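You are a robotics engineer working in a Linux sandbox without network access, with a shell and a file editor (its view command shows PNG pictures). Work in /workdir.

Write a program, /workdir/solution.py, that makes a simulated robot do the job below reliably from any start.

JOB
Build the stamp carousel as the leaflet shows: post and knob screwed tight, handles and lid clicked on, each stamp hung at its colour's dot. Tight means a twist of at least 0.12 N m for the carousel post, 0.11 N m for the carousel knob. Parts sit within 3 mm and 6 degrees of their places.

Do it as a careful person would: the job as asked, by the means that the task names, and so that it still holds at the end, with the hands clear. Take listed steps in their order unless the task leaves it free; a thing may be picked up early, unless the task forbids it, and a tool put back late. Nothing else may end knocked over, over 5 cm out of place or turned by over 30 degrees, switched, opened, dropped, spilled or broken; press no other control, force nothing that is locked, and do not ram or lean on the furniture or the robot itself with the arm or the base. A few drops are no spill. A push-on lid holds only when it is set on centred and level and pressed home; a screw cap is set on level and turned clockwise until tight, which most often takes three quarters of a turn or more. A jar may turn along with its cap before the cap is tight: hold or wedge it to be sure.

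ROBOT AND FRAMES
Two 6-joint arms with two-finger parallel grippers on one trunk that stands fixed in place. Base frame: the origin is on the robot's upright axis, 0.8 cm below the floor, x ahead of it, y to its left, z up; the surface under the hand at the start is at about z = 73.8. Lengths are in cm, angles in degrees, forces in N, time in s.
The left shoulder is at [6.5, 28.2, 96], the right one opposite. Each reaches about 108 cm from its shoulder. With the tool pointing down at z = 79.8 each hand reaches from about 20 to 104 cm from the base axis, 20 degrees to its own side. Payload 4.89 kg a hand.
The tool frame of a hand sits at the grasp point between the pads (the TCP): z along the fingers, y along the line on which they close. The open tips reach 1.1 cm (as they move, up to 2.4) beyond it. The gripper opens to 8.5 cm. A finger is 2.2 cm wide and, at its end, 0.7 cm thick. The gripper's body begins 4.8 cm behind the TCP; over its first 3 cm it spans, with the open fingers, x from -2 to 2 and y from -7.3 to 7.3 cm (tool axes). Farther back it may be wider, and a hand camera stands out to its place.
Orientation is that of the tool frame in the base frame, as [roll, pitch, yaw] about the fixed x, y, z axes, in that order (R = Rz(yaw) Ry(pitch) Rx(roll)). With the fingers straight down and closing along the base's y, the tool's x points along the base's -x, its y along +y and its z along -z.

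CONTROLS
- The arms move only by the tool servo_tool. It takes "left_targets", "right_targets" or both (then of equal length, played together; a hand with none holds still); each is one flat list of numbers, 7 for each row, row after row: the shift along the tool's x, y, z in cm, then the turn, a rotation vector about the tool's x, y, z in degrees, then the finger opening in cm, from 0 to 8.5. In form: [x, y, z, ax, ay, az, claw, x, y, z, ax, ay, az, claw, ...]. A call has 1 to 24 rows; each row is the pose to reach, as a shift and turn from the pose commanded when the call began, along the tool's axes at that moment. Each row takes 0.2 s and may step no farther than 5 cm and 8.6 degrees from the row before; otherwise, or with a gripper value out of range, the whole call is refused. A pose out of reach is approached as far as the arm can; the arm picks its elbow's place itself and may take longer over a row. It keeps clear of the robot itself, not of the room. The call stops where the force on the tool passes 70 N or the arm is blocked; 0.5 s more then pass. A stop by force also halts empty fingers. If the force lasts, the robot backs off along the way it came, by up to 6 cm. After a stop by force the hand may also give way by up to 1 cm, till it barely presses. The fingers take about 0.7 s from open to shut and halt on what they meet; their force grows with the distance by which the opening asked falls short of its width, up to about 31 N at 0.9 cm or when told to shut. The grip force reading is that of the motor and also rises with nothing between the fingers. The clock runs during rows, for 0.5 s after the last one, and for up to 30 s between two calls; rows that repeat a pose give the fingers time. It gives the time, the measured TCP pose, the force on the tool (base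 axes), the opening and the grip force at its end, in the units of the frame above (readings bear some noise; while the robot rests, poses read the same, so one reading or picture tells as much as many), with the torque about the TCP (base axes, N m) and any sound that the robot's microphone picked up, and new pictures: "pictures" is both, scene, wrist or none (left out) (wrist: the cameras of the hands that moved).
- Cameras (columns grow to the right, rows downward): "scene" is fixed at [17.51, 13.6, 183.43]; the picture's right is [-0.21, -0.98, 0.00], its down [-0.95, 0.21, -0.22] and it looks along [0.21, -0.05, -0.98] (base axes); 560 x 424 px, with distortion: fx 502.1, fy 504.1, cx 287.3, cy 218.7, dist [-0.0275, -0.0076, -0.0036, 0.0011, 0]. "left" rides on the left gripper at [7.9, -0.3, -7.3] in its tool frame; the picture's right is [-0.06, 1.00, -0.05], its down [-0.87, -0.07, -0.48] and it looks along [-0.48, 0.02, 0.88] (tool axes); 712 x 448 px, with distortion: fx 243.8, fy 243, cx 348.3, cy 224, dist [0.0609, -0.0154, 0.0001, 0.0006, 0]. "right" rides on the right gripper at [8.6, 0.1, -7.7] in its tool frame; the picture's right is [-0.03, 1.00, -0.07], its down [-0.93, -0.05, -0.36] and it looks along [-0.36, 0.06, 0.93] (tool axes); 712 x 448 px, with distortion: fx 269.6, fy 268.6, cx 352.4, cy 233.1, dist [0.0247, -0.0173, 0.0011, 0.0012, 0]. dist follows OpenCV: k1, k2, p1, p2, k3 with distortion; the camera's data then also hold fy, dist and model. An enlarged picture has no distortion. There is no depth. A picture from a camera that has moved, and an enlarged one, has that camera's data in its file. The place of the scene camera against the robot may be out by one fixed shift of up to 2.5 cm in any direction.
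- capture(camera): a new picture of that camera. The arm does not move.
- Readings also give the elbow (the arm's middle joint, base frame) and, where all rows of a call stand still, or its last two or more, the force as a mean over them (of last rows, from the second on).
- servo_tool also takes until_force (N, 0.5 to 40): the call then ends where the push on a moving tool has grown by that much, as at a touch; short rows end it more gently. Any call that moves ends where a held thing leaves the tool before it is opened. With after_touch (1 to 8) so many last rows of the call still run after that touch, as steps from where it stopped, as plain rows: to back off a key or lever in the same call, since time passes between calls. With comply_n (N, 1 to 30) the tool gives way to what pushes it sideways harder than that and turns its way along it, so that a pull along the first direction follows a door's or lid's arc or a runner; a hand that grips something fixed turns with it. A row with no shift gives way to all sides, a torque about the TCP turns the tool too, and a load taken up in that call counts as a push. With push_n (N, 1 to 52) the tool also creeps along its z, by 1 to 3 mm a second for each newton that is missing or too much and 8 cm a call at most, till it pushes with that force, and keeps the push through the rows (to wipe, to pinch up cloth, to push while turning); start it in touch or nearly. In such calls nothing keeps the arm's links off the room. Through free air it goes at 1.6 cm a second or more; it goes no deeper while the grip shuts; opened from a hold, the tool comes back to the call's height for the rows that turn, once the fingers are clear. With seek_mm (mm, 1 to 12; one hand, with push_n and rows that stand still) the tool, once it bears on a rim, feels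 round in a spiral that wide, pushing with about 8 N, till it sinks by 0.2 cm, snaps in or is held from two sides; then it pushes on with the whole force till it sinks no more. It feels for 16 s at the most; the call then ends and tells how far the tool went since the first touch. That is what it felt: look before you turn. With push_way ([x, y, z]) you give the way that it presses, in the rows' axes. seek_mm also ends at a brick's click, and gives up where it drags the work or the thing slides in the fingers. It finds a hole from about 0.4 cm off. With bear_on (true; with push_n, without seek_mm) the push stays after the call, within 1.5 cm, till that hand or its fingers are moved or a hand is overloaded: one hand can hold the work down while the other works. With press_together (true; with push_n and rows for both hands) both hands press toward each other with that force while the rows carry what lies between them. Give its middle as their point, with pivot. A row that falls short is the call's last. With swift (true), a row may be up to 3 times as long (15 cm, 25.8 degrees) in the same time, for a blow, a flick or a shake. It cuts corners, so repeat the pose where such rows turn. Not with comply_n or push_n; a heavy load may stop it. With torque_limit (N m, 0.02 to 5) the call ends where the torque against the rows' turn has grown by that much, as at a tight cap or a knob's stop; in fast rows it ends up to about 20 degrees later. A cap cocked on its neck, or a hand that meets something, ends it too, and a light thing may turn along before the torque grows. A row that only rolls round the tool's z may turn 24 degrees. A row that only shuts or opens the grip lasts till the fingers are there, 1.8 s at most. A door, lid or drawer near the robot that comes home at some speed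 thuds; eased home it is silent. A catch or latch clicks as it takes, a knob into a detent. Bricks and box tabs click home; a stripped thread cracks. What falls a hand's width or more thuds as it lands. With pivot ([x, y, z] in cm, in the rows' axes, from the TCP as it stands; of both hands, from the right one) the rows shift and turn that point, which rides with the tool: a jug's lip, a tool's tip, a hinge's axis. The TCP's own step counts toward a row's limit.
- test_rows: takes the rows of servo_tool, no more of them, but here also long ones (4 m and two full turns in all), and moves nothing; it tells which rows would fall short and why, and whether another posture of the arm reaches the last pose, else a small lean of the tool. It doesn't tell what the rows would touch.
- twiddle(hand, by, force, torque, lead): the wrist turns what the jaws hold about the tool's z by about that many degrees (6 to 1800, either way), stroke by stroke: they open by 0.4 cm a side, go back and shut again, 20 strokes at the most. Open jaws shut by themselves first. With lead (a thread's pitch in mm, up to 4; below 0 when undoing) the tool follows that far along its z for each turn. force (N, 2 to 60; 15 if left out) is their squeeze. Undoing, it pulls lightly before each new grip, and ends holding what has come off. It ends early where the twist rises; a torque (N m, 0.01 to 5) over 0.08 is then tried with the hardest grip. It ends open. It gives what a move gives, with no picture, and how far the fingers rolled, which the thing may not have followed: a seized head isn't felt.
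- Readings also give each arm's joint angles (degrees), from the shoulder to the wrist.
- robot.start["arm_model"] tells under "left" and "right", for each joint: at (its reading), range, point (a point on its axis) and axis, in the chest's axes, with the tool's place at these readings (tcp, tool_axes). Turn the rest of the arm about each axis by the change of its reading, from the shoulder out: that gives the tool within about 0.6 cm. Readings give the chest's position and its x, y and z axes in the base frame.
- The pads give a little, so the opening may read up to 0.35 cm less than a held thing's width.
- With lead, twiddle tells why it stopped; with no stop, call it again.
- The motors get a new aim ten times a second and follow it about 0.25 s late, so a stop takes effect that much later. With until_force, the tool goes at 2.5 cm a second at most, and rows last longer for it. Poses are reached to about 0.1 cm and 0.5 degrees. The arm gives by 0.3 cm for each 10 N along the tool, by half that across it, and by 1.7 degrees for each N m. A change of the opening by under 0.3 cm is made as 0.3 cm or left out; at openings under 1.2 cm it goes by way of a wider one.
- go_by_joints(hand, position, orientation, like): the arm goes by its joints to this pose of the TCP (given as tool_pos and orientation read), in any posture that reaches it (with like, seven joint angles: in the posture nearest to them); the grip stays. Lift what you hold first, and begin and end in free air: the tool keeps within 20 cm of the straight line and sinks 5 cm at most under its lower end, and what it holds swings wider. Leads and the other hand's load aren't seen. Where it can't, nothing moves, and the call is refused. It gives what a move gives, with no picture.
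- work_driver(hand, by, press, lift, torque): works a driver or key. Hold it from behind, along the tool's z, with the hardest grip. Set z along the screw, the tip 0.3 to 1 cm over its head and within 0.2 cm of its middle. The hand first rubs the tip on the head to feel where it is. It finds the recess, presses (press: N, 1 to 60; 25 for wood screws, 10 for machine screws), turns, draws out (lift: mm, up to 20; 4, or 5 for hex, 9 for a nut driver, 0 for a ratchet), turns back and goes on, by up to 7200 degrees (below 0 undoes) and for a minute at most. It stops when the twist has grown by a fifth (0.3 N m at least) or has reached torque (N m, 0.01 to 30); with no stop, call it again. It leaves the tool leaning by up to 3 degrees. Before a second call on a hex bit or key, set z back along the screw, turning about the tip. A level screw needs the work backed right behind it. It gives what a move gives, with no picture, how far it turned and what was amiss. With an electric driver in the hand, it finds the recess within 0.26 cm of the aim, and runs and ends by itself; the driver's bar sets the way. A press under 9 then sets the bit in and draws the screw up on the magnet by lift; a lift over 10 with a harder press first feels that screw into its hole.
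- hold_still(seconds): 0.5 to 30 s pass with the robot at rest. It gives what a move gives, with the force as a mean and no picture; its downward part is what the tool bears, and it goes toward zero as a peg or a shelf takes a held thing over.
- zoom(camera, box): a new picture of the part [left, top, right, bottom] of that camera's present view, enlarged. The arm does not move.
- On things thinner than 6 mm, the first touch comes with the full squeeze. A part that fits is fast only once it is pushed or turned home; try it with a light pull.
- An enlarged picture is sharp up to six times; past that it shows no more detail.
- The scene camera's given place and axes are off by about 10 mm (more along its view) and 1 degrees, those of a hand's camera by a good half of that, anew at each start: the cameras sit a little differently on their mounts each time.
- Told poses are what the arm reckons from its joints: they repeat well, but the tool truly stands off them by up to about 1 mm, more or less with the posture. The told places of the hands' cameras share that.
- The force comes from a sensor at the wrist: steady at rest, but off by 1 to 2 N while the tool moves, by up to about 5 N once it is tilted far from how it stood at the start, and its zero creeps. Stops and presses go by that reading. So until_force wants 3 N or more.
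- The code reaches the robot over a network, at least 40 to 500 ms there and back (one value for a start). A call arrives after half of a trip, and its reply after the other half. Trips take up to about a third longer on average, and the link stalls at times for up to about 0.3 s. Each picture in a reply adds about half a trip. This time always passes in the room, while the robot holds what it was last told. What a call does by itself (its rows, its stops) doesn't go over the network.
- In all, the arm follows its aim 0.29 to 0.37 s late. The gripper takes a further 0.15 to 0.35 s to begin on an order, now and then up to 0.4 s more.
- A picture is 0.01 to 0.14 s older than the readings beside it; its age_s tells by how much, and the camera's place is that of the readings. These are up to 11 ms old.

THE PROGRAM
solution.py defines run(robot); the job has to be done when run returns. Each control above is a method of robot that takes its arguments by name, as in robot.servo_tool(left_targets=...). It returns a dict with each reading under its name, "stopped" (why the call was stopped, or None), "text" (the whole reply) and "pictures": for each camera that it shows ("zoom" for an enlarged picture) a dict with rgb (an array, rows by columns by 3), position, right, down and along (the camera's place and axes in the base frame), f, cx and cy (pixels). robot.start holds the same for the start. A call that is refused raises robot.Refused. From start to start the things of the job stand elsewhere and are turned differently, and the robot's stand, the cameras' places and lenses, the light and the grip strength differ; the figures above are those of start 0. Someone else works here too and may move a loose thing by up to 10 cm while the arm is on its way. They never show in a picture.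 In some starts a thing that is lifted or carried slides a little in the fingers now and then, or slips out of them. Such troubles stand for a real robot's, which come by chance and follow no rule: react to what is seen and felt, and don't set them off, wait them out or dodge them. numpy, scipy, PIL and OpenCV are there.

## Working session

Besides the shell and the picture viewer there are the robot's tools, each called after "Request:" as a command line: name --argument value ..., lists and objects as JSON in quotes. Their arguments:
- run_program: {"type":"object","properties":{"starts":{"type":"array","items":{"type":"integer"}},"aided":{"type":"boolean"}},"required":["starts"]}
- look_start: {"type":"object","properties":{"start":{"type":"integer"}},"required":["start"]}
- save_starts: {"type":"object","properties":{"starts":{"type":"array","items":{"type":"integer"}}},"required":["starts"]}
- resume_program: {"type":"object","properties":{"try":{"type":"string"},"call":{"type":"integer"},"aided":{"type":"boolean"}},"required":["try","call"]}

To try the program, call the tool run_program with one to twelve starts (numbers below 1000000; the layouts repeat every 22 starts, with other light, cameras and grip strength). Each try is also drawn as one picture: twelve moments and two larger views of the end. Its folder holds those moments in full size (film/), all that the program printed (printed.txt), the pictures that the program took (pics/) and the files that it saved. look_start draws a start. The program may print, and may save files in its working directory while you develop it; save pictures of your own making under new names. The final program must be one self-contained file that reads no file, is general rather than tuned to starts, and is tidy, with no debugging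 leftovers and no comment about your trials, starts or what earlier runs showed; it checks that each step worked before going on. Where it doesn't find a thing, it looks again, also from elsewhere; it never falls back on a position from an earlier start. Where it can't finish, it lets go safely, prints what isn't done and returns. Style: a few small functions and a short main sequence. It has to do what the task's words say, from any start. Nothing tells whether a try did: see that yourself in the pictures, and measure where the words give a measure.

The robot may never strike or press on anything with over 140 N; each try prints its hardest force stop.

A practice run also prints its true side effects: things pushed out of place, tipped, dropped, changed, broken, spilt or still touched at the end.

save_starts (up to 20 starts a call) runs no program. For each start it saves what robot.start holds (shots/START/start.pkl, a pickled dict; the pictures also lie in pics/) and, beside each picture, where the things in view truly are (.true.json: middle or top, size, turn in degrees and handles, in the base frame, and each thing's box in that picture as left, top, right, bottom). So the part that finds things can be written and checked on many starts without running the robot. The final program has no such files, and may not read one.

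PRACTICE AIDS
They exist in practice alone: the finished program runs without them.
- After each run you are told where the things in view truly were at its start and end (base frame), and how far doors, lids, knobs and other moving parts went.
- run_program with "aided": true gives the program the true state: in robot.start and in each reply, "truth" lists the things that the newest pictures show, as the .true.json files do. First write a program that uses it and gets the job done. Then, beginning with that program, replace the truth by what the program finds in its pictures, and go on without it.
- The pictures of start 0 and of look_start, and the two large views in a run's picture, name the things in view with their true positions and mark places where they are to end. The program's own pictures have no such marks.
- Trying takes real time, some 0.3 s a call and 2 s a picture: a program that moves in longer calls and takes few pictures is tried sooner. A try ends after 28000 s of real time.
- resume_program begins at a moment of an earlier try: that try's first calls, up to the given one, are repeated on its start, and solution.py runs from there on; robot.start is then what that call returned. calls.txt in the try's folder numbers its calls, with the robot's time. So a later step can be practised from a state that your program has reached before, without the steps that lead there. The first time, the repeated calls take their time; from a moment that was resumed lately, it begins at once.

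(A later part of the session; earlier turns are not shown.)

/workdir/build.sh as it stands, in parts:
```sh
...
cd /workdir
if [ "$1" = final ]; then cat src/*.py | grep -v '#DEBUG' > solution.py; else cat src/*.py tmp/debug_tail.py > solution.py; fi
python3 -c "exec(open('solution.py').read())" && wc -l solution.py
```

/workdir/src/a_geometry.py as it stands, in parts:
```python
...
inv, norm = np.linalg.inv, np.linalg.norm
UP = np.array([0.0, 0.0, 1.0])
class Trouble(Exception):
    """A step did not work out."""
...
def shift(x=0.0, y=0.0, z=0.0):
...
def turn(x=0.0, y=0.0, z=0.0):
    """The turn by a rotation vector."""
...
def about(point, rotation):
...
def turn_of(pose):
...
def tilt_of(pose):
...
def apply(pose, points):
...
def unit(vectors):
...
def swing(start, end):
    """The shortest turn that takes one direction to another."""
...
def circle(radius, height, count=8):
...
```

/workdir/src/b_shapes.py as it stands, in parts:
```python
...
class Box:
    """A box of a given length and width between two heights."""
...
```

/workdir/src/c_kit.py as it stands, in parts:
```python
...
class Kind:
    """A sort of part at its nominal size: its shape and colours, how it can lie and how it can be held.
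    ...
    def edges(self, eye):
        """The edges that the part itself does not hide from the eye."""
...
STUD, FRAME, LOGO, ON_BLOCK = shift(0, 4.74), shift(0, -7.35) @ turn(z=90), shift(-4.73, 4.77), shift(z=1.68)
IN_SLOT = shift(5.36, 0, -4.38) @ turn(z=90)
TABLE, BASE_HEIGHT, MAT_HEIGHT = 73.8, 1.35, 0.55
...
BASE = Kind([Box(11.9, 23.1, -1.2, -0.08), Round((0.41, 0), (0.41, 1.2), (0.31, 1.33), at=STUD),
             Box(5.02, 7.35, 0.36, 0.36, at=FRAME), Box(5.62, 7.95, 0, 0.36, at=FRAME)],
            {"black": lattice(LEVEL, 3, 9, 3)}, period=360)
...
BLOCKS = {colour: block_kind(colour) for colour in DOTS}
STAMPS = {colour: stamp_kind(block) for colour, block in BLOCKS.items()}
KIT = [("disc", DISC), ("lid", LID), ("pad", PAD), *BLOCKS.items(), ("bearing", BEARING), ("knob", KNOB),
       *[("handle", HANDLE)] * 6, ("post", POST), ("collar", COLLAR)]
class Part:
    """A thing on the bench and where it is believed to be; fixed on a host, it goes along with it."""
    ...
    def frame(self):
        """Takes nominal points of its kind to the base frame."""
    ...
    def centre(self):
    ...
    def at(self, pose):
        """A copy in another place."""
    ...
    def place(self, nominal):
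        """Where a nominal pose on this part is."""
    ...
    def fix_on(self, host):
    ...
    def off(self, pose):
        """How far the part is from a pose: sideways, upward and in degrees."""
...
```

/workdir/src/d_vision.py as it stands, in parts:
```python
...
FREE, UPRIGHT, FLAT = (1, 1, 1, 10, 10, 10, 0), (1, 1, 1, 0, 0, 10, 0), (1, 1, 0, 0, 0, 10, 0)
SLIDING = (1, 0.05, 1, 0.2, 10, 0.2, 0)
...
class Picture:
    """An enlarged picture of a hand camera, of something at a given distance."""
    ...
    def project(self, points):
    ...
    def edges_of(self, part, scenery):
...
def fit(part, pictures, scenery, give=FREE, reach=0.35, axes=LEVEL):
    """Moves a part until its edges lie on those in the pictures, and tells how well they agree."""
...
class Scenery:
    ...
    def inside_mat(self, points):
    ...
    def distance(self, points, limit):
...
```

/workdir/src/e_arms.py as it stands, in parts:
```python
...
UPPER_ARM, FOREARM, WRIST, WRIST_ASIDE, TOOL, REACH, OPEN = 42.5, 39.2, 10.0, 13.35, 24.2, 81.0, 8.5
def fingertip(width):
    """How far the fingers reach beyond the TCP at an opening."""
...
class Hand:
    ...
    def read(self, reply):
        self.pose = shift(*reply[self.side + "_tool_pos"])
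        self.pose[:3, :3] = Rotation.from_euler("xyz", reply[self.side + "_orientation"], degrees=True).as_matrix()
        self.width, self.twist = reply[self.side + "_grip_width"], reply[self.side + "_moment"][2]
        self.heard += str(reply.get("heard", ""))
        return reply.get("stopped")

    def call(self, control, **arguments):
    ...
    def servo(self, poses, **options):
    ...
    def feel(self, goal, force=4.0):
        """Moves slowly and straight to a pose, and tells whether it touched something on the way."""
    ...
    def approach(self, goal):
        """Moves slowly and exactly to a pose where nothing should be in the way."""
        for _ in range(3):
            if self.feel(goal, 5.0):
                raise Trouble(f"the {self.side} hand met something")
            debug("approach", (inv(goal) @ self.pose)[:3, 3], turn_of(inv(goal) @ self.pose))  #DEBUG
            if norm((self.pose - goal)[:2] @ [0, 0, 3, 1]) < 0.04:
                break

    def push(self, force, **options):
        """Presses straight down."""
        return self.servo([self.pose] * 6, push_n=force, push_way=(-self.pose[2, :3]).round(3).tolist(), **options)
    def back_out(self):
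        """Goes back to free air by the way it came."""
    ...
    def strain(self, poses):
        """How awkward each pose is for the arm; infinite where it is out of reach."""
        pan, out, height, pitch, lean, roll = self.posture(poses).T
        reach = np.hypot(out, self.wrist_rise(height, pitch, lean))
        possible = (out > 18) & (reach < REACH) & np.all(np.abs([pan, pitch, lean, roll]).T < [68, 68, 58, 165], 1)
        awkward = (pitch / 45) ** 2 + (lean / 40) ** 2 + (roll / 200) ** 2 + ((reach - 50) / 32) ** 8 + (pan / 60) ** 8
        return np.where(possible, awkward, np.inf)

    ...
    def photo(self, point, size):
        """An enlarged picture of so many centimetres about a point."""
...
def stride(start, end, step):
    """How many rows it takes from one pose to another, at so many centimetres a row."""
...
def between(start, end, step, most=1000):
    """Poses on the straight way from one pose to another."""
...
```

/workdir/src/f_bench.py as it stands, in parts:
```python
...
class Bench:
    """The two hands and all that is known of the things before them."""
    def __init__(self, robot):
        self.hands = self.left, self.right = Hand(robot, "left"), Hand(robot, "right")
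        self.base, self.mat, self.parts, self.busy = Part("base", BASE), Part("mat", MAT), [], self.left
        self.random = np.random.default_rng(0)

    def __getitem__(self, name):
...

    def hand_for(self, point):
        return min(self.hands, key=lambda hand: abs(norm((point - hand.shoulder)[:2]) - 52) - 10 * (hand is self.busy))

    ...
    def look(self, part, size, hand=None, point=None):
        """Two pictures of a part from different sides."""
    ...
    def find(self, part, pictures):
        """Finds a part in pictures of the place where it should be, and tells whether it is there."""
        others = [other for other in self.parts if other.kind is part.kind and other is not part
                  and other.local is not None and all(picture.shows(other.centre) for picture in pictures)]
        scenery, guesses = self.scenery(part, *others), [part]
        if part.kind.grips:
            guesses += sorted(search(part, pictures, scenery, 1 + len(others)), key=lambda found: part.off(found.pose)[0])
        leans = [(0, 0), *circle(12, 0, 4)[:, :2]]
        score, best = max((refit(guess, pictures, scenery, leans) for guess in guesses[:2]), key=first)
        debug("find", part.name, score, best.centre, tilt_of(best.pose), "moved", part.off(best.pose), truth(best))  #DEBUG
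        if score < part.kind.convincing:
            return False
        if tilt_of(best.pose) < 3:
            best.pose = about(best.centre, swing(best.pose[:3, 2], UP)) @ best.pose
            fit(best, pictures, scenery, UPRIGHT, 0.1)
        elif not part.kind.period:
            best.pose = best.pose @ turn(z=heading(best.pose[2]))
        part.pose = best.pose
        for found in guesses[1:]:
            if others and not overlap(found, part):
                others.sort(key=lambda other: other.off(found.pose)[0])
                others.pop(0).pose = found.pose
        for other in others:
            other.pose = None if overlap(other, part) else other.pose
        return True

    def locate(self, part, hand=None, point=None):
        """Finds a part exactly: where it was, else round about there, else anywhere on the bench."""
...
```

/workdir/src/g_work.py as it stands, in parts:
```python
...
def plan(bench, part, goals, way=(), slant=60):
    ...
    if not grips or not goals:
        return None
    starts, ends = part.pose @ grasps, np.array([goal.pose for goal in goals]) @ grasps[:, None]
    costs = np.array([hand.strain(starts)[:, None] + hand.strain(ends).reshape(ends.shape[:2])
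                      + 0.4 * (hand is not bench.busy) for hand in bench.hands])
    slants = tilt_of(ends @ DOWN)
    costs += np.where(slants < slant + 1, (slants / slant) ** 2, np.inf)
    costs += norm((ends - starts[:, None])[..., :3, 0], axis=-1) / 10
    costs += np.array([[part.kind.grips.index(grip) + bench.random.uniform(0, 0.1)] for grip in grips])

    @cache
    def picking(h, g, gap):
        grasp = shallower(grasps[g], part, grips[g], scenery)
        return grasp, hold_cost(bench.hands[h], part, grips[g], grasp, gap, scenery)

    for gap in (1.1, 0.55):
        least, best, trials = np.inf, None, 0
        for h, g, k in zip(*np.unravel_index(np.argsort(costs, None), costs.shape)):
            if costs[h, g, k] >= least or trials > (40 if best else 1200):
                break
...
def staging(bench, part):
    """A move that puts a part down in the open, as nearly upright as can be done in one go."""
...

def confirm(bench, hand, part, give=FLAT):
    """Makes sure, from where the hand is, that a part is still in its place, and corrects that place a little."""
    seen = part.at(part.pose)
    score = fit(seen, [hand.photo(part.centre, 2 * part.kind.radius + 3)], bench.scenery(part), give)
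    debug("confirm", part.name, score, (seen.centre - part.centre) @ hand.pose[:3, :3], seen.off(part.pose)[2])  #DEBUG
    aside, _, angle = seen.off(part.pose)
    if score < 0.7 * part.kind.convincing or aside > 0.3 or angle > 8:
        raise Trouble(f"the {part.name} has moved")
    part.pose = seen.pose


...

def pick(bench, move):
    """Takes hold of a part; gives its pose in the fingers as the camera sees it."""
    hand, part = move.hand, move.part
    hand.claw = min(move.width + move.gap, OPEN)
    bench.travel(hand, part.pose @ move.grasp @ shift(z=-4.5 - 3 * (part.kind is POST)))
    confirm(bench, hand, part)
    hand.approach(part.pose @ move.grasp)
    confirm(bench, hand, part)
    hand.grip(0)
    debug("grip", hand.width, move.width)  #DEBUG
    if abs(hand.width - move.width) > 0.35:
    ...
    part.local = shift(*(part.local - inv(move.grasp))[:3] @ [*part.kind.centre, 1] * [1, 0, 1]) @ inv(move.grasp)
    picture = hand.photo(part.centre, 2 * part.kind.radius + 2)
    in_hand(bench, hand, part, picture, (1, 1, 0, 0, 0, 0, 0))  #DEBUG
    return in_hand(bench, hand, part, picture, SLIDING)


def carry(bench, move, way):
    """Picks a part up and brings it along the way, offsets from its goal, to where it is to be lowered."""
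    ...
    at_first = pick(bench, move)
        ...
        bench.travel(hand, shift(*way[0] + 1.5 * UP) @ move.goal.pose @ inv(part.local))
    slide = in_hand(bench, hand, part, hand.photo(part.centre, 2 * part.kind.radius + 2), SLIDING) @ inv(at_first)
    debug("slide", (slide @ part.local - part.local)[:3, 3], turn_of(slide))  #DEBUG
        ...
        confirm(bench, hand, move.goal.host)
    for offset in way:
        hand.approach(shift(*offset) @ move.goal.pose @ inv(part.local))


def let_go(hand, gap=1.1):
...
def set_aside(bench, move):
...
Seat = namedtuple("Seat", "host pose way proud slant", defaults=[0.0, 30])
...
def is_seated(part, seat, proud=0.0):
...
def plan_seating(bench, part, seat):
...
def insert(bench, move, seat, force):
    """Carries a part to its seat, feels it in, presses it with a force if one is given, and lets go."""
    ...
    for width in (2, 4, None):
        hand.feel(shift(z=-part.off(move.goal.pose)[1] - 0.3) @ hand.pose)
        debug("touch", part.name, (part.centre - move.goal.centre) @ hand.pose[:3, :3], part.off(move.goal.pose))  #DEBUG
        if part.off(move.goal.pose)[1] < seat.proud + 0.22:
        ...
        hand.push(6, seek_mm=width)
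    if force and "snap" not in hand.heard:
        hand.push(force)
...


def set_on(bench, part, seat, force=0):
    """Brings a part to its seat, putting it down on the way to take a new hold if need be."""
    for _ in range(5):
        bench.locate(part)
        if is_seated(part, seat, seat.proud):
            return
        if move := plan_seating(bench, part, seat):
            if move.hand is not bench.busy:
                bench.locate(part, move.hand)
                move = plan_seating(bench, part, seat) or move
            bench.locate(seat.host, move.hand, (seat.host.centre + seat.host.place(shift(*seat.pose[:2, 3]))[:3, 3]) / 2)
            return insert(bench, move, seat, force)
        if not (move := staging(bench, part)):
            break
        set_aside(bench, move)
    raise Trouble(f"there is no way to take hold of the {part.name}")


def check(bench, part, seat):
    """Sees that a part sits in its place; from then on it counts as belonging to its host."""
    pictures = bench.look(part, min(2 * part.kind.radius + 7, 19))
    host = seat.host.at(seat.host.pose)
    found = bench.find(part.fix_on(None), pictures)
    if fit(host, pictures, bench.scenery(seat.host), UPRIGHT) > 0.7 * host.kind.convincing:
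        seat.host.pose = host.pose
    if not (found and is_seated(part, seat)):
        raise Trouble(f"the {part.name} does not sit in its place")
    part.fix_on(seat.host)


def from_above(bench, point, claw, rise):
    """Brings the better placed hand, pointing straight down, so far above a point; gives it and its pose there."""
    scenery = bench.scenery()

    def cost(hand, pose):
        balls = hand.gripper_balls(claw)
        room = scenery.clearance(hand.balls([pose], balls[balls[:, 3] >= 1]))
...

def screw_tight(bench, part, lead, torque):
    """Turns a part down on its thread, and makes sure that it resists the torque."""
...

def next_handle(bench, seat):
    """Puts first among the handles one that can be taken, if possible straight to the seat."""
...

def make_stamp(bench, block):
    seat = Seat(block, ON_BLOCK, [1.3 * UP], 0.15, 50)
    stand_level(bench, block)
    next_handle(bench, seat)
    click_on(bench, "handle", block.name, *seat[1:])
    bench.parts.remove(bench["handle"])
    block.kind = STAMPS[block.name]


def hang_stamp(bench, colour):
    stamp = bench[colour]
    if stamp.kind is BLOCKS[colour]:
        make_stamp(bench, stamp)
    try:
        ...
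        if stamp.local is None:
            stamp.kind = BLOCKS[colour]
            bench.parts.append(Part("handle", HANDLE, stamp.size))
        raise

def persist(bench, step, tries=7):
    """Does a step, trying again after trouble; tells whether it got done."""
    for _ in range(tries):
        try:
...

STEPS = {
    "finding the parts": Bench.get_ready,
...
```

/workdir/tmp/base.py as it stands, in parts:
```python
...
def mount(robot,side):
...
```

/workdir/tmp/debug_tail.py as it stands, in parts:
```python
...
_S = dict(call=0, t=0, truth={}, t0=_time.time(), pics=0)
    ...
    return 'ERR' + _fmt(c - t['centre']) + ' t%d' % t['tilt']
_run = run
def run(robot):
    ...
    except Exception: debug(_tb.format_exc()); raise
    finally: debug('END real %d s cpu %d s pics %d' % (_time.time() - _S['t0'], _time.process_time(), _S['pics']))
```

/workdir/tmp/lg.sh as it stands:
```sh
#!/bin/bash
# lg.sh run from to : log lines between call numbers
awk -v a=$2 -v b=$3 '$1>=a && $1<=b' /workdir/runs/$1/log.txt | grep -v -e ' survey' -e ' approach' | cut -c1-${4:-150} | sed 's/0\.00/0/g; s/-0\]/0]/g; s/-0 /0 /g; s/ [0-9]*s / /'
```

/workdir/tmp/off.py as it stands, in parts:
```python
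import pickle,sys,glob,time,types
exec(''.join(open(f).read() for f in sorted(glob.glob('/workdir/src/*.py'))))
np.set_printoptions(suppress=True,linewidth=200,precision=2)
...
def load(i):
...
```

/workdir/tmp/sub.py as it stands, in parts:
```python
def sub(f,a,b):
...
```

```bash
cd /workdir && tmp/lg.sh 019_start3 543 857 120 | grep -v -e 'in hand' -e 'slide' -e 'seated' | sed 's/ERR\[[-0-9. ]*\]//'; echo; tmp/lg.sh 019_start5 751 803 | grep -v -e 'in hand' -e 'slide' -e 'seated'; echo; tmp/lg.sh 019_start0 762 819
```

```text
546 find orange 0.71 [70.94 -0.94 74.31] 0.38 moved [0.04 -0.01 5.55]  t0
546 plan handle left 7.77 39 2.26 1.10 [[-14, 79, 76, -4, -28, 64.0], [-14, 42, 78, -60, -1, -1.0]]
550 find handle 0.51 [86.65 -5.78 74.27] 83.58 moved [0.28 -0.10 1.50]  t84
550 plan handle left 7.86 37 2.26 1.10 [[-14, 78, 76, -4, -27, 66.0], [-14, 42, 78, -60, -1, -1.0]]
553 confirm handle 0.52 [0.02 -0.05 0.02] 0.03
556 confirm handle 0.54 [0 0 0] 0.06
557 grip 2.24 2.26
573 find handle 0.74 [70.71 11.77 75.88] 0.14 moved [0.01 0.02 0.49]  t0
573 plan handle left 0.01 1 2.26 1.10 [[-14, 60, 79, -0, -0, -1.0], [-24, 67, 80, -0, 0, 9.0]]
577 find orange 0.75 [70.96 -0.96 74.37] 2.06 moved [0.03 -0.06 2.06]  t0
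579 confirm handle 0.70 [-0.01 -0.01 0] 0
582 confirm handle 0.64 [-0.03 -0.01 0] 0
583 grip 2.24 2.26
589 confirm orange 0.70 [-0.01 0.02 0] 0.09
591 touch handle [-0.06 -0.03 -0.51] [0.06 0.51 0.10]
593 touch handle [0.06 -0.11 -0.11] [0.13 0.11 0.60]
598 confirm handle 0.66 [0.03 -0.08 0] 0
601 !! snap None 22 []
606 find handle 0.66 [70.86 -1.18 77.62] 0.11 moved [0.09 0.02 0.30]  t0
606 TROUBLE the handle does not sit in its place
612 find orange 0.81 [70.88 -1.16 74.31] 0.94 moved [0.35 -0.46 1.30]  t0
612 plan orange left 1.39 4 3.94 1.10 [[-27, 62, 76, -12, 9, 38.0], [-9, 52, 76, -15, 2, 8.0]]
614 confirm orange 0.62 [-0.13 -0.02 0.03] 0.20
616 confirm orange 0.55 [-0.02 0.01 0] 0.28
617 grip 4.00 3.94
632 find orange 0.36 [71.33 19.71 74.47] 1.51 moved [0.16 -0.21 1.33]  t0
632 plan handle left 0.06 1 2.26 1.10 [[-24, 67, 80, 0, 0, -7.0], [-8, 58, 81, -0, 0, -22.0]]
636 find handle 0 [70.76 -1.25 77.64] 1.84 moved [0.12 -0.01 1.84]  t0
640 find handle 0.26 [91.01 -6.79 75.99] 6.63 moved [20.91 1.64 6.63]  t84
644 find handle 0.53 [92.73 -6.68 74.21] 83.75 moved [1.72 1.78 77.13]  t84
644 plan handle right 1.23 1 2.26 1.10 [[15, 76, 76, -21, -4, -10.0], [6, 52, 76, -20, -2, -5.0]]
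649 confirm handle 0.61 [0.09 0.14 -0.03] 0
653 confirm handle 0.43 [-0.01 -0.01 0.01] 0.02
654 grip 2.24 2.26
667 find handle 0.56 [73.30 -22.52 74.21] 84.34 moved [0.19 -0.01 1.64]  t85
667 plan handle right 3.17 1 2.26 1.10 [[4, 78, 76, 39, 2, -2.0], [36, 64, 80, -45, -4, -4.0]]
671 find orange 0.35 [71.23 19.79 74.28] 0.84 moved [0.14 0.17 0.84]  t0
674 confirm handle 0.65 [0 0.03 0] 0.03
677 confirm handle 0.60 [0.02 0.04 0.01] 0.07
678 grip 2.24 2.26
685 confirm orange 0.09 [-0.05 0.02 0.05] 4.67
685 TROUBLE the orange has moved
699 find orange 0.38 [71.30 19.77 74.39] 5.28 moved [0.06 -0.10 5.30]  t0
699 plan orange left 0.36 1 2.04 1.10 [[-8, 56, 76, -5, 1, -83.0], [-14, 60, 76, -0, 0, -46.0]]
701 confirm orange 0.25 [0.03 0.06 0.01] 0.15
705 confirm orange 0.33 [0 -0.05 0] 0.33
706 grip 2.31 2.04
721 find orange 0.32 [70.55 11.66 74.42] 1.40 moved [0.08 -0.12 1.22]  t0
721 plan handle right 3.65 1 2.26 1.10 [[4, 79, 76, 40, 2, -2.0], [31, 57, 80, -45, -1, -1.0]]
728 find handle 0.58 [73.30 -22.63 74.23] 84.30 moved [0.11 -0.04 0.65]  t84
728 plan handle right 3.13 1 2.26 1.10 [[4, 78, 76, 39, 2, -3.0], [31, 57, 80, -45, -1, -1.0]]
732 find orange 0.41 [70.50 11.78 74.28] 0.32 moved [0.13 0.16 0.69]  t0
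735 confirm handle 0.65 [-0.01 0.02 -0.01] 0.03
737 confirm handle 0.62 [0.03 -0.01 0.02] 0.02
738 grip 2.24 2.26
741 !! None stopped in row 6 (right hand): the held thing left the tool; the commanded pose is now the measured on
741 TROUBLE the handle slipped from the fingers
749 find orange 0.36 [70.58 11.71 74.31] 3.70 moved [0.10 -0.02 3.70]  t0
749 plan orange left 0.17 1 2.04 1.10 [[-16, 60, 76, -0, 4, -44.0], [-14, 60, 76, -0, 0, -46.0]]
751 confirm orange 0.29 [-0.06 0 0] 0.65
753 confirm orange 0.33 [0 -0.05 0] 0.02
754 grip 2.31 2.04
767 find orange 0.31 [70.64 11.68 74.36] 3.79 moved [0.10 0 3.75]  t0
767 plan orange left 0.17 1 2.04 1.10 [[-13, 60, 76, -0, -4, -46.0], [-14, 60, 76, -0, 0, -16.0]]
769 confirm orange 0.21 [0.19 0.14 -0.02] 2.84
770 TROUBLE the left hand met something
772 !! None stopped in row 4 (left hand): the held thing left the tool; the commanded pose is now the measured one
777 find orange 0.47 [69.40 10.58 74.07] 93.60 moved [1.84 0.29 96.80]  t89
777 plan orange left 5.86 41 3.94 1.10 [[-31, 56, 76, -16, 47, -112.0], [-36, 57, 76, -45, 4, 4.0]]
779 confirm orange 0.46 [0.03 -0.02 0.04] 0.12
781 confirm orange 0.36 [0.04 0.03 0.05] 0.58
782 grip 4.00 3.94
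800 find orange 0.42 [65.70 -15.85 74.39] 1.25 moved [0.27 -0.02 1.15]  t0
800 plan handle right 5.00 15 2.26 1.10 [[1, 80, 76, 40, 11, 11.0], [10, 37, 80, -45, 3, 3.0]]
804 find handle 0.55 [74.08 -22.98 74.21] 84.13 moved [1.93 -0.01 2.20]  t84
804 plan handle right 3.29 1 2.26 1.10 [[4, 79, 76, 39, 1, -1.0], [10, 38, 80, -45, 3, 3.0]]
808 find orange 0.34 [65.69 -15.88 74.45] 2.24 moved [0.03 -0.08 2.26]  t0
810 confirm handle 0.64 [0.03 0.04 0.02] 0
813 confirm handle 0.57 [-0.03 0.01 -0.02] 0.11
814 grip 2.24 2.26
820 confirm orange 0.01 [-0.04 0.05 0.04] 6.89
820 TROUBLE the orange has moved
830 find orange 0.36 [63.26 -14.42 74.23] 99.56 moved [2.86 0.19 99.77]  t96
830 plan orange right 5.86 41 3.94 1.10 [[31, 46, 75, -29, -49, 125.0], [36, 64, 76, -45, -4, -4.0]]
833 confirm orange 0.49 [0.02 -0.05 0.03] 1.54
835 confirm orange 0.15 [0 -0.03 0.01] 1.34
835 TROUBLE the orange has moved
841 find orange 0.41 [63.27 -14.42 74.25] 99.95 moved [0.04 -0.02 1.68]  t96
841 plan orange right 5.93 41 3.94 1.10 [[31, 46, 75, -29, -49, 125.0], [36, 64, 76, -45, -4, -4.0]]
844 confirm orange 0.48 [0.03 -0.05 0.04] 0.79
847 confirm orange 0.15 [-0.01 0 -0.01] 1.22
848 grip 4.00 3.94
849 TROUBLE the orange does not lie in the fingers as it should
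857 END real 2645 s cpu 254 s pics 278

756 find yellow 0.65 [53.78 -31.17 74.59] 0.14 moved [0.09 -0.23 7.22] ERR[-0.02 0.03 -0.11] t0
779 find handle 0.54 [73.24 -6.29 74.89] 75.67 moved [0.10 -0.04 0.18] ERR[0.04 0.01 -0.01] t75
779 plan handle right 2.46 1 2.22 1.10 [[22, 54, 77, -29, -11, -20.0], [-2, 55, 80, 39, -1, 2.0]]
786 find handle 0.59 [73.21 -6.34 74.91] 75.55 moved [0.05 -0.02 0.13] ERR[0.01 -0.04 0.01] t75
786 plan handle right 2.01 1 2.22 1.10 [[22, 54, 77, -29, -11, -20.0], [-2, 55, 80, 39, -1, 2.0]]
790 find yellow 0.68 [53.75 -31.19 74.65] 1.27 moved [0.03 -0.01 6.13] ERR[-0.05 0.01 -0.05] t0
792 confirm handle 0.67 [0.09 0.01 -0.05] 0.18
796 confirm handle 0.52 [0.03 -0.05 -0.02] 1.17
797 grip 2.21 2.22
803 confirm yellow 0 [0 0 0] 0
803 TROUBLE the yellow has moved

765 find pad 0.59 [40.49 17.75 75.33] 2.03 moved [0.06 -0.02 1.62] ERR[-0.01 0.05 0.03] t0
765 seated? pad 22.31 -1.30 52.14
765 plan pad left 2.00 5 7.14 1.10 [[-17, 30, 77, -0, 0, -21.0], [-32, 52, 78, 0, 0, 122.0]]
770 find base 0.62 [51.38 5.62 75.73] 0.11 moved [0.02 0.01 0.35] 
772 confirm pad 0.66 [-0.06 -0.02 0] 0.17
776 confirm pad 0.36 [-0.04 0.02 0] 0.42
777 grip 7.15 7.14
778 in hand pad 0.38 [-0.07 0 0] [0 0 0] ERR[0.14 -0.02 -0.09] t0
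778 in hand pad 0.35 [-0.11 0 0.06] [0.01 -2.16 -0.01] ERR[0.17 -0.04 -0.15] t0
783 in hand pad 0.41 [-0.08 0.01 0.09] [-0.01 -0.89 0.02] ERR[-0.07 0.22 -0.16] t0
783 slide [0.05 0.01 0.03] [-0.01 1.26 0.03]
785 touch pad [0.04 0.01 -0.34] [0.04 0.34 0.20]
786 !! None stopped in row 6 (left hand): it sank and bears again, or is held from two sides; the commanded pose is now th 6 [[0.06, -0.09, -0.3
787 touch pad [0.12 -0.09 -0.03] [0.15 0.03 0.52]
794 find pad 0.64 [51.50 -1.89 76.59] 1.70 moved [0.06 0 2.17] ERR[0 0.01 -0.01] t0
794 seated? pad 0.18 -0.03 0.01
794 DONE ink pad
799 find lid 0.85 [31.70 42.89 74.94] 0.82 moved [0.05 0.05 2.03] 
799 seated? lid 48.97 -2.34 1.17
799 plan lid right 3.58 4 7.32 1.10 [[64, 78, 76, -0, 0, 25.0], [29, 49, 78, -0, 0, 62.0]]
806 find lid 0.87 [31.73 42.87 74.86] 0.83 moved [0.03 0.07 0.83] 
806 plan lid right 3.14 3 7.32 1.10 [[64, 78, 76, -0, 0, 25.0], [29, 49, 78, -0, 0, 62.0]]
811 find pad 0.66 [51.51 -1.96 76.53] 0.37 moved [0.05 0.07 0.38] ERR[0.01 -0.06 -0.07] t0
814 confirm lid 0.84 [0.01 -0.02 0] 0
818 confirm lid 0.69 [-0.01 0.03 0] 0.10
819 grip 0 7.32
819 TROUBLE the fingers did not close on the lid as they should
```

```bash
cd /workdir && awk '$1>=812 && $1<=850' runs/019_start0/log.txt | grep -e approach -e plan -e find; for s in 0 3 5; do grep -h snap runs/019_start$s/log.txt | cut -c1-60 | tr '\n' ';'; echo; done; python3 - <<'E'
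import re,numpy as np,glob
A=[]
for f in glob.glob('/workdir/runs/019*/log.txt'):
    prev=None
    for l in open(f):
        if ' approach' in l: A.append([float(x) for x in re.findall(r'-?\d+\.\d+',l)])
A=np.abs(A); print(len(A),np.percentile(A,[50,90,99],axis=0).round(2))
E
ls runs/019_start0/pics | wc -l; ls runs/019_start0/pics | tail -3; du -sh runs; df -h /workdir | tail -1; grep -h touch runs/019*/log.txt | awk '{print $4,$(NF-2),$(NF-1)}' | tr -d '[' | sort | tr '\n' ';'
```

```text
815 2448s approach [0.05 0.03 -1.39] [-0.30 -0.10 -0.09]
816 2450s approach [0.05 0.03 -1.40] [-0.30 -0.10 -0.09]
817 2451s approach [0.05 0.03 -1.40] [-0.30 -0.10 -0.09]
830 2486s find lid 0.87 [31.67 42.89 74.89] 0.43 moved [0.07 -0.06 0.44] 
830 2486s plan lid right 3.61 4 7.32 1.10 [[65, 78, 76, -0, -0, 25.0], [29, 49, 78, 0, -0, 62.0]]
837 2511s find lid 0.82 [31.74 42.85 74.82] 0.55 moved [0.08 0.06 0.55] 
837 2511s plan lid right 3.23 3 7.32 1.10 [[64, 78, 76, 0, -0, 25.0], [29, 49, 78, 0, -0, 62.0]]
842 2525s find pad 0.60 [51.59 -1.97 76.61] 2.14 moved [0.10 -0.07 2.15] ERR[0.09 -0.07 0.01] t0
846 2542s approach [0.04 -0.01 -1.52] [0.00 -0.20 0.21]
288 1026s !! snap None 22 [];380 1270s !! snap None 13 [];476 1506s !! snap None 22 [];578 1785s !! snap None 22 [];649 1981s !! snap None 13 [];719 2171s !! snap None 13 [];
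300 1039s !! snap None 22 [];381 1264s !! snap None 14 [];496 1541s !! snap None 14 [];601 1813s !! snap None 22 [];
378 1232s !! snap None 13 [];470 1472s !! snap None 13 [];545 1672s !! snap None 13 [];618 1877s !! snap None 22 [];712 2123s !! snap None 14 [];
332 [[0.03 0.03 0.03 0.1  0.11 0.12]
 [0.06 0.06 0.08 0.3  0.3  0.29]
 [0.1  0.1  1.5  0.48 0.48 0.48]]
646
995_zoom.png
998_zoom.json
998_zoom.png
1.7G	runs
/dev/vda        252G  3.3G   78G   4% /
bearing 0.02 0.06;bearing 0.02 3.70;bearing 0.05 0.04;bearing 0.06 0.05;blue 0.03 -0.19;blue 0.08 -0.08;blue 0.10 -0.20;collar 0.01 0.13;collar 0.05 -0.06;collar 0.05 0.11;disc 0.02 -0.00;disc 0.02 0.06;disc 0.05 0.05;green 0.02 -0.17;green 0.06 -0.18;green 0.06 -0.22;handle 0.01 0.09;handle 0.01 0.17;handle 0.01 0.34;handle 0.02 0.15;handle 0.02 0.35;handle 0.03 0.10;handle 0.03 0.20;handle 0.03 0.22;handle 0.04 0.14;handle 0.04 0.15;handle 0.04 0.26;handle 0.06 0.12;handle 0.06 0.13;handle 0.06 0.14;handle 0.06 0.51;handle 0.13 0.11;knob 0.02 0.57;knob 0.04 0.62;knob 0.08 0.64;orange 0.02 -0.09;orange 0.09 -0.12;pad 0.04 0.34;pad 0.15 0.03;post 0.04 0.41;post 0.04 0.48;post 0.05 0.57;purple 0.04 -0.17;purple 0.12 -0.13;red 0.02 0.01;red 0.10 -0.12;red 0.11 -0.13;yellow 0.05 -0.02;
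```

```bash
cd /workdir && for s in 0 3 5; do grep -B2 'DONE .* stamp' runs/019_start$s/log.txt | grep -v -e DONE -e '^--' | cut -d' ' -f3- | paste - - | sed 's/\[[-0-9. ]*\]//'; grep 'find disc' runs/019_start$s/log.txt | awk '{print $13}' | tr -d ']' | tr '\n' ' '; echo; done; grep -h slide runs/019*/log.txt | cut -d' ' -f4- | tr -d '[]' | awk '{m=sqrt($1*$1+$3*$3); if (m>0.1 || $5*$5>4) print}'; grep -h 'in hand' runs/019*/log.txt | awk '{if (!($5 in m) || $6<m[$5]) m[$5]=$6} END {for (k in m) printf "%s %s; ", k, m[k]}'; echo;  grep -h 'confirm' runs/019*/log.txt | awk '{if (!($4 in m) || $5<m[$4]) m[$4]=$5} END {for (k in m) printf "%s %s; ", k, m[k]}'
```

```text
find green 0.51  0.31 moved [0.07 -0.24 1.62] ERR[-0.06 -0.01 -0.02] t0	seated? green 0.06 -0.02 1.76
find red 0.61  0.13 moved [0.17 0.03 0.78] ERR[0.04 -0.06 -0.05] t0	seated? red 0.07 -0.03 0.04
find blue 0.47  0.18 moved [0.04 -0.24 0.87] ERR[0.00 0.08 -0.01] t0	seated? blue 0.06 -0.02 1.37
find orange 0.51  0.09 moved [0.04 -0.05 0.23] ERR[0.01 0.04 -0.04] t0	seated? orange 0.03 -0.03 0.39
find purple 0.59  0.31 moved [0.11 -0.22 0.28] ERR[-0.00 0.05 -0.01] t0	seated? purple 0.08 -0.02 0.73
find yellow 0.49  0.08 moved [0.09 -0.04 0.75] ERR[-0.05 -0.01 -0.02] t0	seated? yellow 0.08 -0.02 0.88
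0.34 0.26 0.04 0.07 0.10 0.08 0.10 0.16 0.28 0.17 
find green 0.58  0.29 moved [0.09 -0.19 1.01] ERR[-0.08 -0.08 0.09] t0	seated? green 0.02 0.01 0.03
find red 0.58  0.11 moved [0.04 -0.14 0.33] ERR[-0.05 0.09 0.03] t0	seated? red 0.06 0.02 0.14
find blue 0.59  0.23 moved [0.11 -0.11 1.75] ERR[-0.04 -0.07 0.07] t0	seated? blue 0.11 -0.00 1.04
0.46 2.40 0.10 0.03 0.23 0.16 0.12 
find green 0.60  0.21 moved [0.05 -0.22 0.68] ERR[0.09 0.01 0.07] t0	seated? green 0.09 -0.03 0.28
find red 0.53  0.26 moved [0.15 -0.10 1.11] ERR[-0.00 0.02 0.02] t0	seated? red 0.11 -0.04 1.03
find blue 0.56  0.16 moved [0.12 -0.17 0.51] ERR[0.02 -0.04 0.04] t0	seated? blue 0.08 -0.04 0.22
find orange 0.55  0.23 moved [0.04 -0.16 2.77] ERR[0.00 -0.01 0.08] t0	seated? orange 0.09 -0.01 2.06
find purple 0.59  0.12 moved [0.10 -0.13 0.41] ERR[0.05 -0.03 0.05] t0	seated? purple 0.13 -0.03 0.28
0.27 4.08 0.27 0.15 0.26 0.09 0.36 0.10 0.14 0.22 0.22 
-0.07 -0.00 0.07 -0.00 -2.53 -0.00
0.04 0.00 -0.14 0.03 -1.07 0.07
0.02 0.01 -0.08 0.01 -3.61 -0.00
0.11 0.01 -0.08 -0.00 0.69 0.05
0.11 0.01 -0.09 0.01 0.89 0.06
-0.02 0.05 0.02 0.01 2.86 0.02
0.00 0.00 -0.06 -0.01 -3.96 -0.00
0.10 -0.01 -0.09 -0.01 0.35 -0.00
-0.09 0.00 0.09 -0.00 -0.05 -0.00
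orange 0.10; pad 0.35; purple 0.34; red 0.41; yellow 0.49; bearing 0.44; knob 0.32; disc 0.28; handle 0.25; post 0.40; blue 0.24; green 0.35; collar 0.21; 
orange 0.01; pad 0.36; purple 0.46; lid 0.68; red 0.23; yellow 0.00; bearing 0.61; knob 0.50; disc 0.39; handle 0.29; post 0.47; blue 0.20; green 0.26; collar 0.42; 
```

```bash
cd /workdir && PYTHONPATH=tmp python3 - <<'E'
from sub import *
A='src/e_arms.py'; B='src/f_bench.py'; W='src/g_work.py'; K='src/c_kit.py'
sub(A,'''            if norm((self.pose - goal)[:2] @ [0, 0, 3, 1]) < 0.04:
                break
''','''            if norm((self.pose - goal)[:2] @ [0, 0, 3, 1]) < 0.04:
                break
        if norm((self.pose - goal)[:3, 3]) > 0.3:
            raise Trouble(f"the {self.side} arm fell short")
''')
between(A,'''        possible = (out > 18)''','''        return np.where(possible''','''        across = np.abs(pan - 9 * self.sign)
        possible = (out > 18) & np.all(np.abs([reach, across, pitch, lean, roll]).T < [REACH, 60, 68, 58, 165], 1)
        awkward = (pitch / 45) ** 2 + (lean / 40) ** 2 + (roll / 200) ** 2
        awkward += ((reach - 50) / 32) ** 8 + (across / 60) ** 8
''')
sub(K,'''IN_SLOT = shift(5.36, 0, -4.38) @ turn(z=90)''','''ON_BEARING, IN_SLOT = STUD @ shift(z=7.27) @ turn(z=-90), shift(5.36, 0, -4.38) @ turn(z=90)''')
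sub(B,'''        self.random = np.random.default_rng(0)
''','''        self.random, self.tried = np.random.default_rng(0), []
''')
sub(B,'''    def hand_for(self''','''    def clicked(self):
        return any("snap" in hand.heard for hand in self.hands)

    def hand_for(self''')
between(B,'''        if tilt_of(best.pose) < 3:''','''        elif not part.kind.period''','''        level = best.at(about(best.centre, swing(best.pose[:3, 2], UP)) @ best.pose)
        if fit(level, pictures, scenery, UPRIGHT, 0.15) > score * np.interp(tilt_of(best.pose), [2, 4, 9, 15], [0, 0.85, 1, 9]):
            best = level
''')
sub(W,'''    costs += np.array([[part.kind.grips.index(grip) + bench.random.uniform(0, 0.1)] for grip in grips])
''','''    costs += np.array([[part.kind.grips.index(grip) + bench.random.uniform(0, 0.1)] for grip in grips])
    for hand, pose in bench.tried:
        costs[bench.hands.index(hand), stride(starts, pose, 1) < 5] += 0.3 * len(bench.tried)
''')
between(W,'def confirm(','def pick(','''def confirm(bench, hand, part):
    """Makes sure, if it can be seen from where the hand is, that a part is still in its place; gives its exact pose."""
    seen, scenery = part.at(part.pose), bench.scenery(part)
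    picture = hand.photo(part.centre, 2 * part.kind.radius + 3)
    if len(picture.edges_of(part, scenery)) < 0.4 * len(part.kind.edges(apply(inv(part.frame), picture.eye))):
        debug("confirm", part.name, "hidden")  #DEBUG
        return part.pose
    score = fit(seen, [picture], scenery, FLAT)
    debug("confirm", part.name, score, (seen.centre - part.centre) @ hand.pose[:3, :3], seen.off(part.pose)[2])  #DEBUG
    aside, _, angle = seen.off(part.pose)
    if score < 0.6 * part.kind.convincing or aside > 0.3 or angle > 8:
        raise Trouble(f"the {part.name} has moved")
    return seen.pose


def in_hand(bench, hand):
    """Where the camera sees the held part, in the tool frame."""
    part = hand.load.part
    seen, picture = part.at(part.pose), hand.photo(part.centre, 2 * part.kind.radius + 2)
    score = fit(seen, [picture], bench.scenery(part), SLIDING, axes=hand.pose)
    debug("in hand", part.name, score, (seen.centre - part.centre) @ hand.pose[:3, :3], turn_of(inv(hand.pose) @ seen.pose @ inv(part.local))[1], truth(part))  #DEBUG
    if score < 0.1:
        raise Trouble(f"the {part.name} does not lie in the fingers as it should")
    return inv(hand.pose) @ seen.pose


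def note_slide(bench, hand, before):
    """Looks whether the held part has slid in the fingers, and if so corrects its place in them."""
    part, slide = hand.load.part, in_hand(bench, hand) @ inv(before)
    skin = part.at(before).skin
    shown = norm(np.cross(apply(slide, skin) - skin, unit(skin - hand.mount[:3, 3])), axis=1).max()
    debug("slide", shown, (slide @ part.local - part.local)[:3] @ [*part.kind.centre, 1], turn_of(slide))  #DEBUG
    if shown > 0.11:
        part.local = slide @ part.local


''')
sub(W,'''    confirm(bench, hand, part)
    hand.approach(part.pose @ move.grasp)
    confirm(bench, hand, part)
''','''    part.pose = confirm(bench, hand, part)
    hand.approach(part.pose @ move.grasp)
    part.pose = confirm(bench, hand, part)
''')
sub(W,'''    hand.claw = min(move.width + move.gap, OPEN)
''','''    hand.claw = min(move.width + move.gap, OPEN)
    bench.tried.append((hand, part.pose @ move.grasp))
''')
between(W,'''    picture = hand.photo(part.centre, 2 * part.kind.radius + 2)
    in_hand''','def carry','''    return in_hand(bench, hand)


''')
between(W,'''    slide = in_hand(bench, hand, part, hand.photo''','''    for offset in way:
        hand.approach''','''    note_slide(bench, hand, at_first)
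    if host := move.goal.host:
        pose = confirm(bench, hand, host)
        host.pose = pose if host.kind in BLOCKS.values() else host.pose
''')
sub(W,'''        hand.feel(shift(z=-part.off(move.goal.pose)[1] - 0.3) @ hand.pose)
''','''        if not hand.feel(shift(z=-part.off(move.goal.pose)[1] - 0.7) @ hand.pose):
            raise Trouble(f"the {part.name} misses its place")
''')
sub(W,'''    if force and "snap" not in hand.heard:''','''    if force and not bench.clicked():''')
between(W,'def set_on(','def from_above','''def set_on(bench, part, seat, force=0):
    """Brings a part to its seat, putting it down on the way for a new hold if need be; False if it was there."""
    for _ in range(5):
        bench.locate(part)
        if is_seated(part, seat, seat.proud):
            return False
        if move := plan_seating(bench, part, seat):
            if move.hand is not bench.busy:
                bench.locate(part, move.hand)
                move = plan_seating(bench, part, seat) or move
            bench.locate(seat.host, move.hand, (seat.host.centre + seat.host.place(shift(*seat.pose[:2, 3]))[:3, 3]) / 2)
            insert(bench, move, seat, force)
            return True
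        if not (move := staging(bench, part)):
            break
        set_aside(bench, move)
    raise Trouble(f"there is no way to take hold of the {part.name}")


def inspect(bench, part, host):
    """Finds a part and its host in the same pictures; from then on it counts as belonging to the host."""
    pictures, seen = bench.look(part, min(2 * part.kind.radius + 7, 19)), host.at(host.pose)
    if not bench.find(part.fix_on(None), pictures):
        raise Trouble(f"the {part.name} is not in its place")
    if fit(seen, pictures, bench.scenery(host), FLAT) > host.kind.convincing:
        host.pose = seen.pose
    part.fix_on(host)


def check(bench, part, seat):
    inspect(bench, part, seat.host)
    if not is_seated(part, seat):
        raise Trouble(f"the {part.fix_on(None).name} does not sit as it should")


''')
between(W,'def screw_tight','def next_handle','''def reach_round(bench, part):
    """Puts the open fingers round a part from above; gives the hand."""
    grip = part.kind.grips[0]
    width = grip.width * part.size
    middle = part.pose[:3, 3] + (max(grip.height - 1.1, grip.sill + 0.3) * part.size + fingertip(width)) * UP
    hand, pose = from_above(bench, middle, width + 1.1, 7.5)
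    hand.approach(pose)
    return hand


def twist(hand, angle, torque):
    """Grips what is between the fingers, turns it slowly clockwise and lets go; gives the torque that was met."""
    hand.grip(0)
    at_rest, steps = hand.torque, np.linspace(0, angle, 24)
    stopped = hand.servo([hand.pose @ turn(z=step) for step in steps], torque_limit=torque)
    met = torque if stopped else abs(hand.torque - at_rest)
    debug("twist", angle, at_rest, hand.torque, hand.width)  #DEBUG
    let_go(hand)
    return met


def screw_tight(bench, part, lead, tight):
    """Turns a part down on its thread, and makes sure that it stands a good deal more than the torque for tight."""
    hand = reach_round(bench, part)
    for _ in range(3):
        if hand.call("twiddle", hand=hand.side, by=1100, force=20, torque=1.3 * tight, lead=lead):
            break
    if twist(hand, 23, 1.55 * tight) < 1.15 * tight:
        raise Trouble(f"the {part.name} did not come tight")


def press_home(bench, part):
    """Presses on the top of a part with the shut fingers, harder and harder until it clicks."""
    hand, pose = from_above(bench, np.append(part.centre[:2], part.skin[:, 2].max() + fingertip(0)), 0, 2)
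    confirm(bench, hand, part)
    hand.feel(shift(z=-0.5) @ pose)
    for force in (14, 22, 32, 42, 52):
        if not bench.clicked():
            hand.push(force)
    hand.back_out()


def put_on(bench, name, host, *seating):
    part, seat = bench[name], Seat(bench[host], *seating)
    if set_on(bench, part, seat):
        check(bench, part, seat)
    part.fix_on(seat.host)


def screw_on(bench, name, host, *seating, lead, tight):
    part, seat = bench[name], Seat(bench[host], *seating)
    set_on(bench, part, seat)
    screw_tight(bench, part, lead, tight)
    check(bench, part, seat)


def click_on(bench, part, seat):
    if not bench.clicked():
        set_on(bench, part, seat, force=13)
    if not bench.clicked():
        press_home(bench, part)


def square_disc(bench):
    """Turns the disc until its red dot points to the pad's frame, as in the leaflet."""
    disc = bench["disc"]
    for _ in range(4):
        inspect(bench, disc, bench.base)
        angle = turn_of(inv(bench.base.place(ON_BEARING)) @ disc.pose)[2]
        debug("disc yaw", angle)  #DEBUG
        if abs(angle) < 3:
            return
        twist(reach_round(bench, disc), angle, 0.07)


def stand_level(bench, block):
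    """Sees that a block stands level and firm, with room about it for its handle to be pressed on."""
    for _ in range(4):
        bench.locate(block)
        scenery = bench.scenery(block, *[handle for handle in [bench["handle"]] if stands_on(handle, block)])
        edge, room = scenery.inside_mat(block.centre), scenery.distance(block.centre + np.outer([2, 5, 8], UP), 4).min()
        if tilt_of(block.pose) < 3 and (edge > 1.5 or edge < -2.4) and room > 2.5:
            return
        if not (move := staging(bench, block)):
            break
        set_aside(bench, move)
    raise Trouble(f"the {block.name} block cannot be stood level")


def stands_on(handle, block):
    return handle.local is not None and norm(handle.off(block.place(ON_BLOCK))[:2]) < 1


''')
between(W,'def make_stamp','def hang_stamp','''def make_stamp(bench, block):
    handle, seat = bench["handle"], Seat(block, ON_BLOCK, [1.3 * UP], 0.17, 50)
    if not bench.clicked():
        stand_level(bench, block)
        next_handle(bench, seat)
    click_on(bench, handle, seat)
    if not bench.clicked():
        check(bench, handle, seat)
    bench.parts.remove(handle)
    block.kind = STAMPS[block.name]


''')
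sub(W,'''def persist(bench, step, tries=7):
    """Does a step, trying again after trouble; tells whether it got done."""
''','''def close_lid(bench):
    lid, seat = bench["lid"], Seat(bench["pad"], shift(z=1.1), [1.3 * UP], 0.2)
    click_on(bench, lid, seat)
    check(bench, lid, seat)


def persist(bench, step, tries=8):
    """Does a step, trying again after trouble; tells whether it got done."""
    bench.tried, bench.left.heard, bench.right.heard = [], "", ""
''')
sub(W,'''            stamp.kind = BLOCKS[colour]
''','''            stamp.kind, bench.left.heard, bench.right.heard = BLOCKS[colour], "", ""
''')
between(W,'STEPS = {','def run','''ORDER = "green", "red", "blue", "orange", "purple", "yellow"
STEPS = {
    "finding the parts": Bench.get_ready,
    "post": lambda bench: screw_on(bench, "post", "base", STUD, [2 * UP], 0.5, 45, lead=1.2, tight=0.12),
    "bearing": lambda bench: put_on(bench, "bearing", "base", STUD @ shift(z=6.35), [5.3 * UP]),
    "disc": lambda bench: put_on(bench, "disc", "base", ON_BEARING, [4.4 * UP]),
    "collar": lambda bench: put_on(bench, "collar", "disc", shift(z=1.83), [2.6 * UP]),
    "knob": lambda bench: screw_on(bench, "knob", "disc", shift(z=2.85), [1.7 * UP], 0.55, lead=1.0, tight=0.11),
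    "turning the disc": square_disc,
    **{f"{colour} stamp": partial(hang_stamp, colour=colour) for colour in ORDER},
    "ink pad": lambda bench: put_on(bench, "pad", "base", FRAME, [UP]),
    "lid": close_lid,
    "last look at the disc": square_disc,
    **{f"last look at the {colour} stamp": partial(hang_stamp, colour=colour) for colour in ORDER},
}


''')
sub(A,'self.width, self.twist =','self.width, self.torque =')
D='tmp/debug_tail.py'
sub(D,'_run = run','''import pickle as _pk
_init = Bench.__init__
def _i(self, robot): _init(self, robot); _S['bench'] = self
Bench.__init__ = _i
_states = {}
def _dump():
    b = _S['bench']; f32 = lambda a: None if a is None else np.float32(a)
    _states[_S['call']] = dict(mat=(b.mat.size, b.mat.local), busy=b.busy.side, truth=[(t['name'], t['centre'], t.get('tilt'), t.get('turn', t.get('yaw'))) for t in _S['truth']],
        hands=[(h.mount, h.told_mount, h.mat_hue, h.pose, h.width, h.claw) for h in b.hands],
        parts=[(p.name, p.kind in STAMPS.values(), p.size, None if p.local is None else f32(p.pose), getattr(p.host, 'name', None), (p.kind.solids[0].half, p.kind.solids[0].at) if p.name in ('leaflet', 'unseen') else None) for p in b.parts])
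_run = run''')
sub(D,'''            return r
''','''            if name == 'zoom': _dump()
            return r
''')
sub(D,"    finally: debug(","    finally:\n        _dump(); _states['start'] = {k: v for k, v in robot.start.items() if k != 'truth'}; _pk.dump(_states, open('states.pkl', 'wb'))\n        debug(")
E
./build.sh
cat > tmp/st.py <<'E'
"""offline replay: b=state(run,call); p=picture(run,call,b); show(list of (picture,parts))"""
import pickle,sys,glob,time,types,json,os
exec(''.join(open(f).read() for f in sorted(glob.glob('/workdir/src/*.py'))))
np.set_printoptions(suppress=True,linewidth=200,precision=2)
def _fmt(a):
    if isinstance(a,(float,np.floating)): return '%.2f'%a
    return str(a).replace('.0,',',')
VERBOSE=[1]
def debug(*a):
    if VERBOSE[0]: print(' '.join(map(_fmt,a)))
def truth(p): return ''
@cache
def states(run): return pickle.load(open(f'/workdir/runs/{run}/states.pkl','rb'))
def calls(run): return [k for k in states(run) if k!='start']
def state(run,call):
    call=max(k for k in calls(run) if k<=call); S=states(run)[call]
    b=Bench(types.SimpleNamespace(start=states(run)['start'])); b.mat.size,b.mat.local=S['mat']; b.call=call; b.truth=S['truth']
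    for h,v in zip(b.hands,S['hands']): h.mount,h.told_mount,h.mat_hue,h.pose,h.width,h.claw=v
    b.busy=getattr(b,S['busy']); K=dict(KIT,base=BASE)
    for name,stamp,size,pose,host,box in S['parts']:
        kind=Kind([Box(2*box[0][0],2*box[0][1],-box[0][2],box[0][2],at=box[1])]) if box else STAMPS[name] if stamp else K[name]
        if pose is not None: pose=shift(*pose[:3,3])@turn(*turn_of(np.float64(pose)))
        b.parts.append(Part(name,kind,size,pose))
    b.base=b['base']
    for p,q in zip(b.parts,S['parts']):
        if q[4]: p.fix_on(b[q[4]])
    return b
def picture(run,call,b=None,dist=24):
    s=state(run,call); assert s.call==call,s.call
    f=f'/workdir/runs/{run}/pics/{call:03d}_zoom'; J=json.load(open(f+'.json')); J['rgb']=cv2.imread(f+'.png')[...,::-1]
    return Picture(J,s.busy,dist)
def before(run,call,n=2): return [picture(run,k) for k in [k for k in calls(run) if k<=call and os.path.exists(f'/workdir/runs/{run}/pics/{k:03d}_zoom.png')][-n:]]
def draw(p,parts,sce=None):
    im=np.ascontiguousarray(np.clip(p.rgb[...,::-1]*1.3,0,255).astype(np.uint8))
    for q in parts:
        if q.local is not None:
            for a in p.project(p.edges_of(q,sce)[:,:3]): cv2.circle(im,tuple(np.int32(a*16)),14,(255,0,255),-1,cv2.LINE_AA,4)
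    return im
def show(ims,cols=2,scale=.7):
    ims=[cv2.resize(i,(int(712*scale),int(448*scale)),interpolation=cv2.INTER_AREA) for i in ims]
    while len(ims)%cols: ims.append(0*ims[0])
    cv2.imwrite('/workdir/tmp/m.png',np.vstack([np.hstack(ims[k:k+cols]) for k in range(0,len(ims),cols)]))
E
cat runs/019_start0/pics/995_zoom.json | head -c 600; rm -rf runs/00[1-8]_*/pics runs/009*/pics
```

```text
1579 solution.py
{"position": [22.79, 40.88, 95.37], "right": [-0.5403, 0.7529, 0.3757], "down": [0.7767, 0.2745, 0.5669], "along": [0.3238, 0.5981, -0.7331], "f": 648.5, "cx": 734.5, "cy": 354.6, "age_s": 0.028}
```

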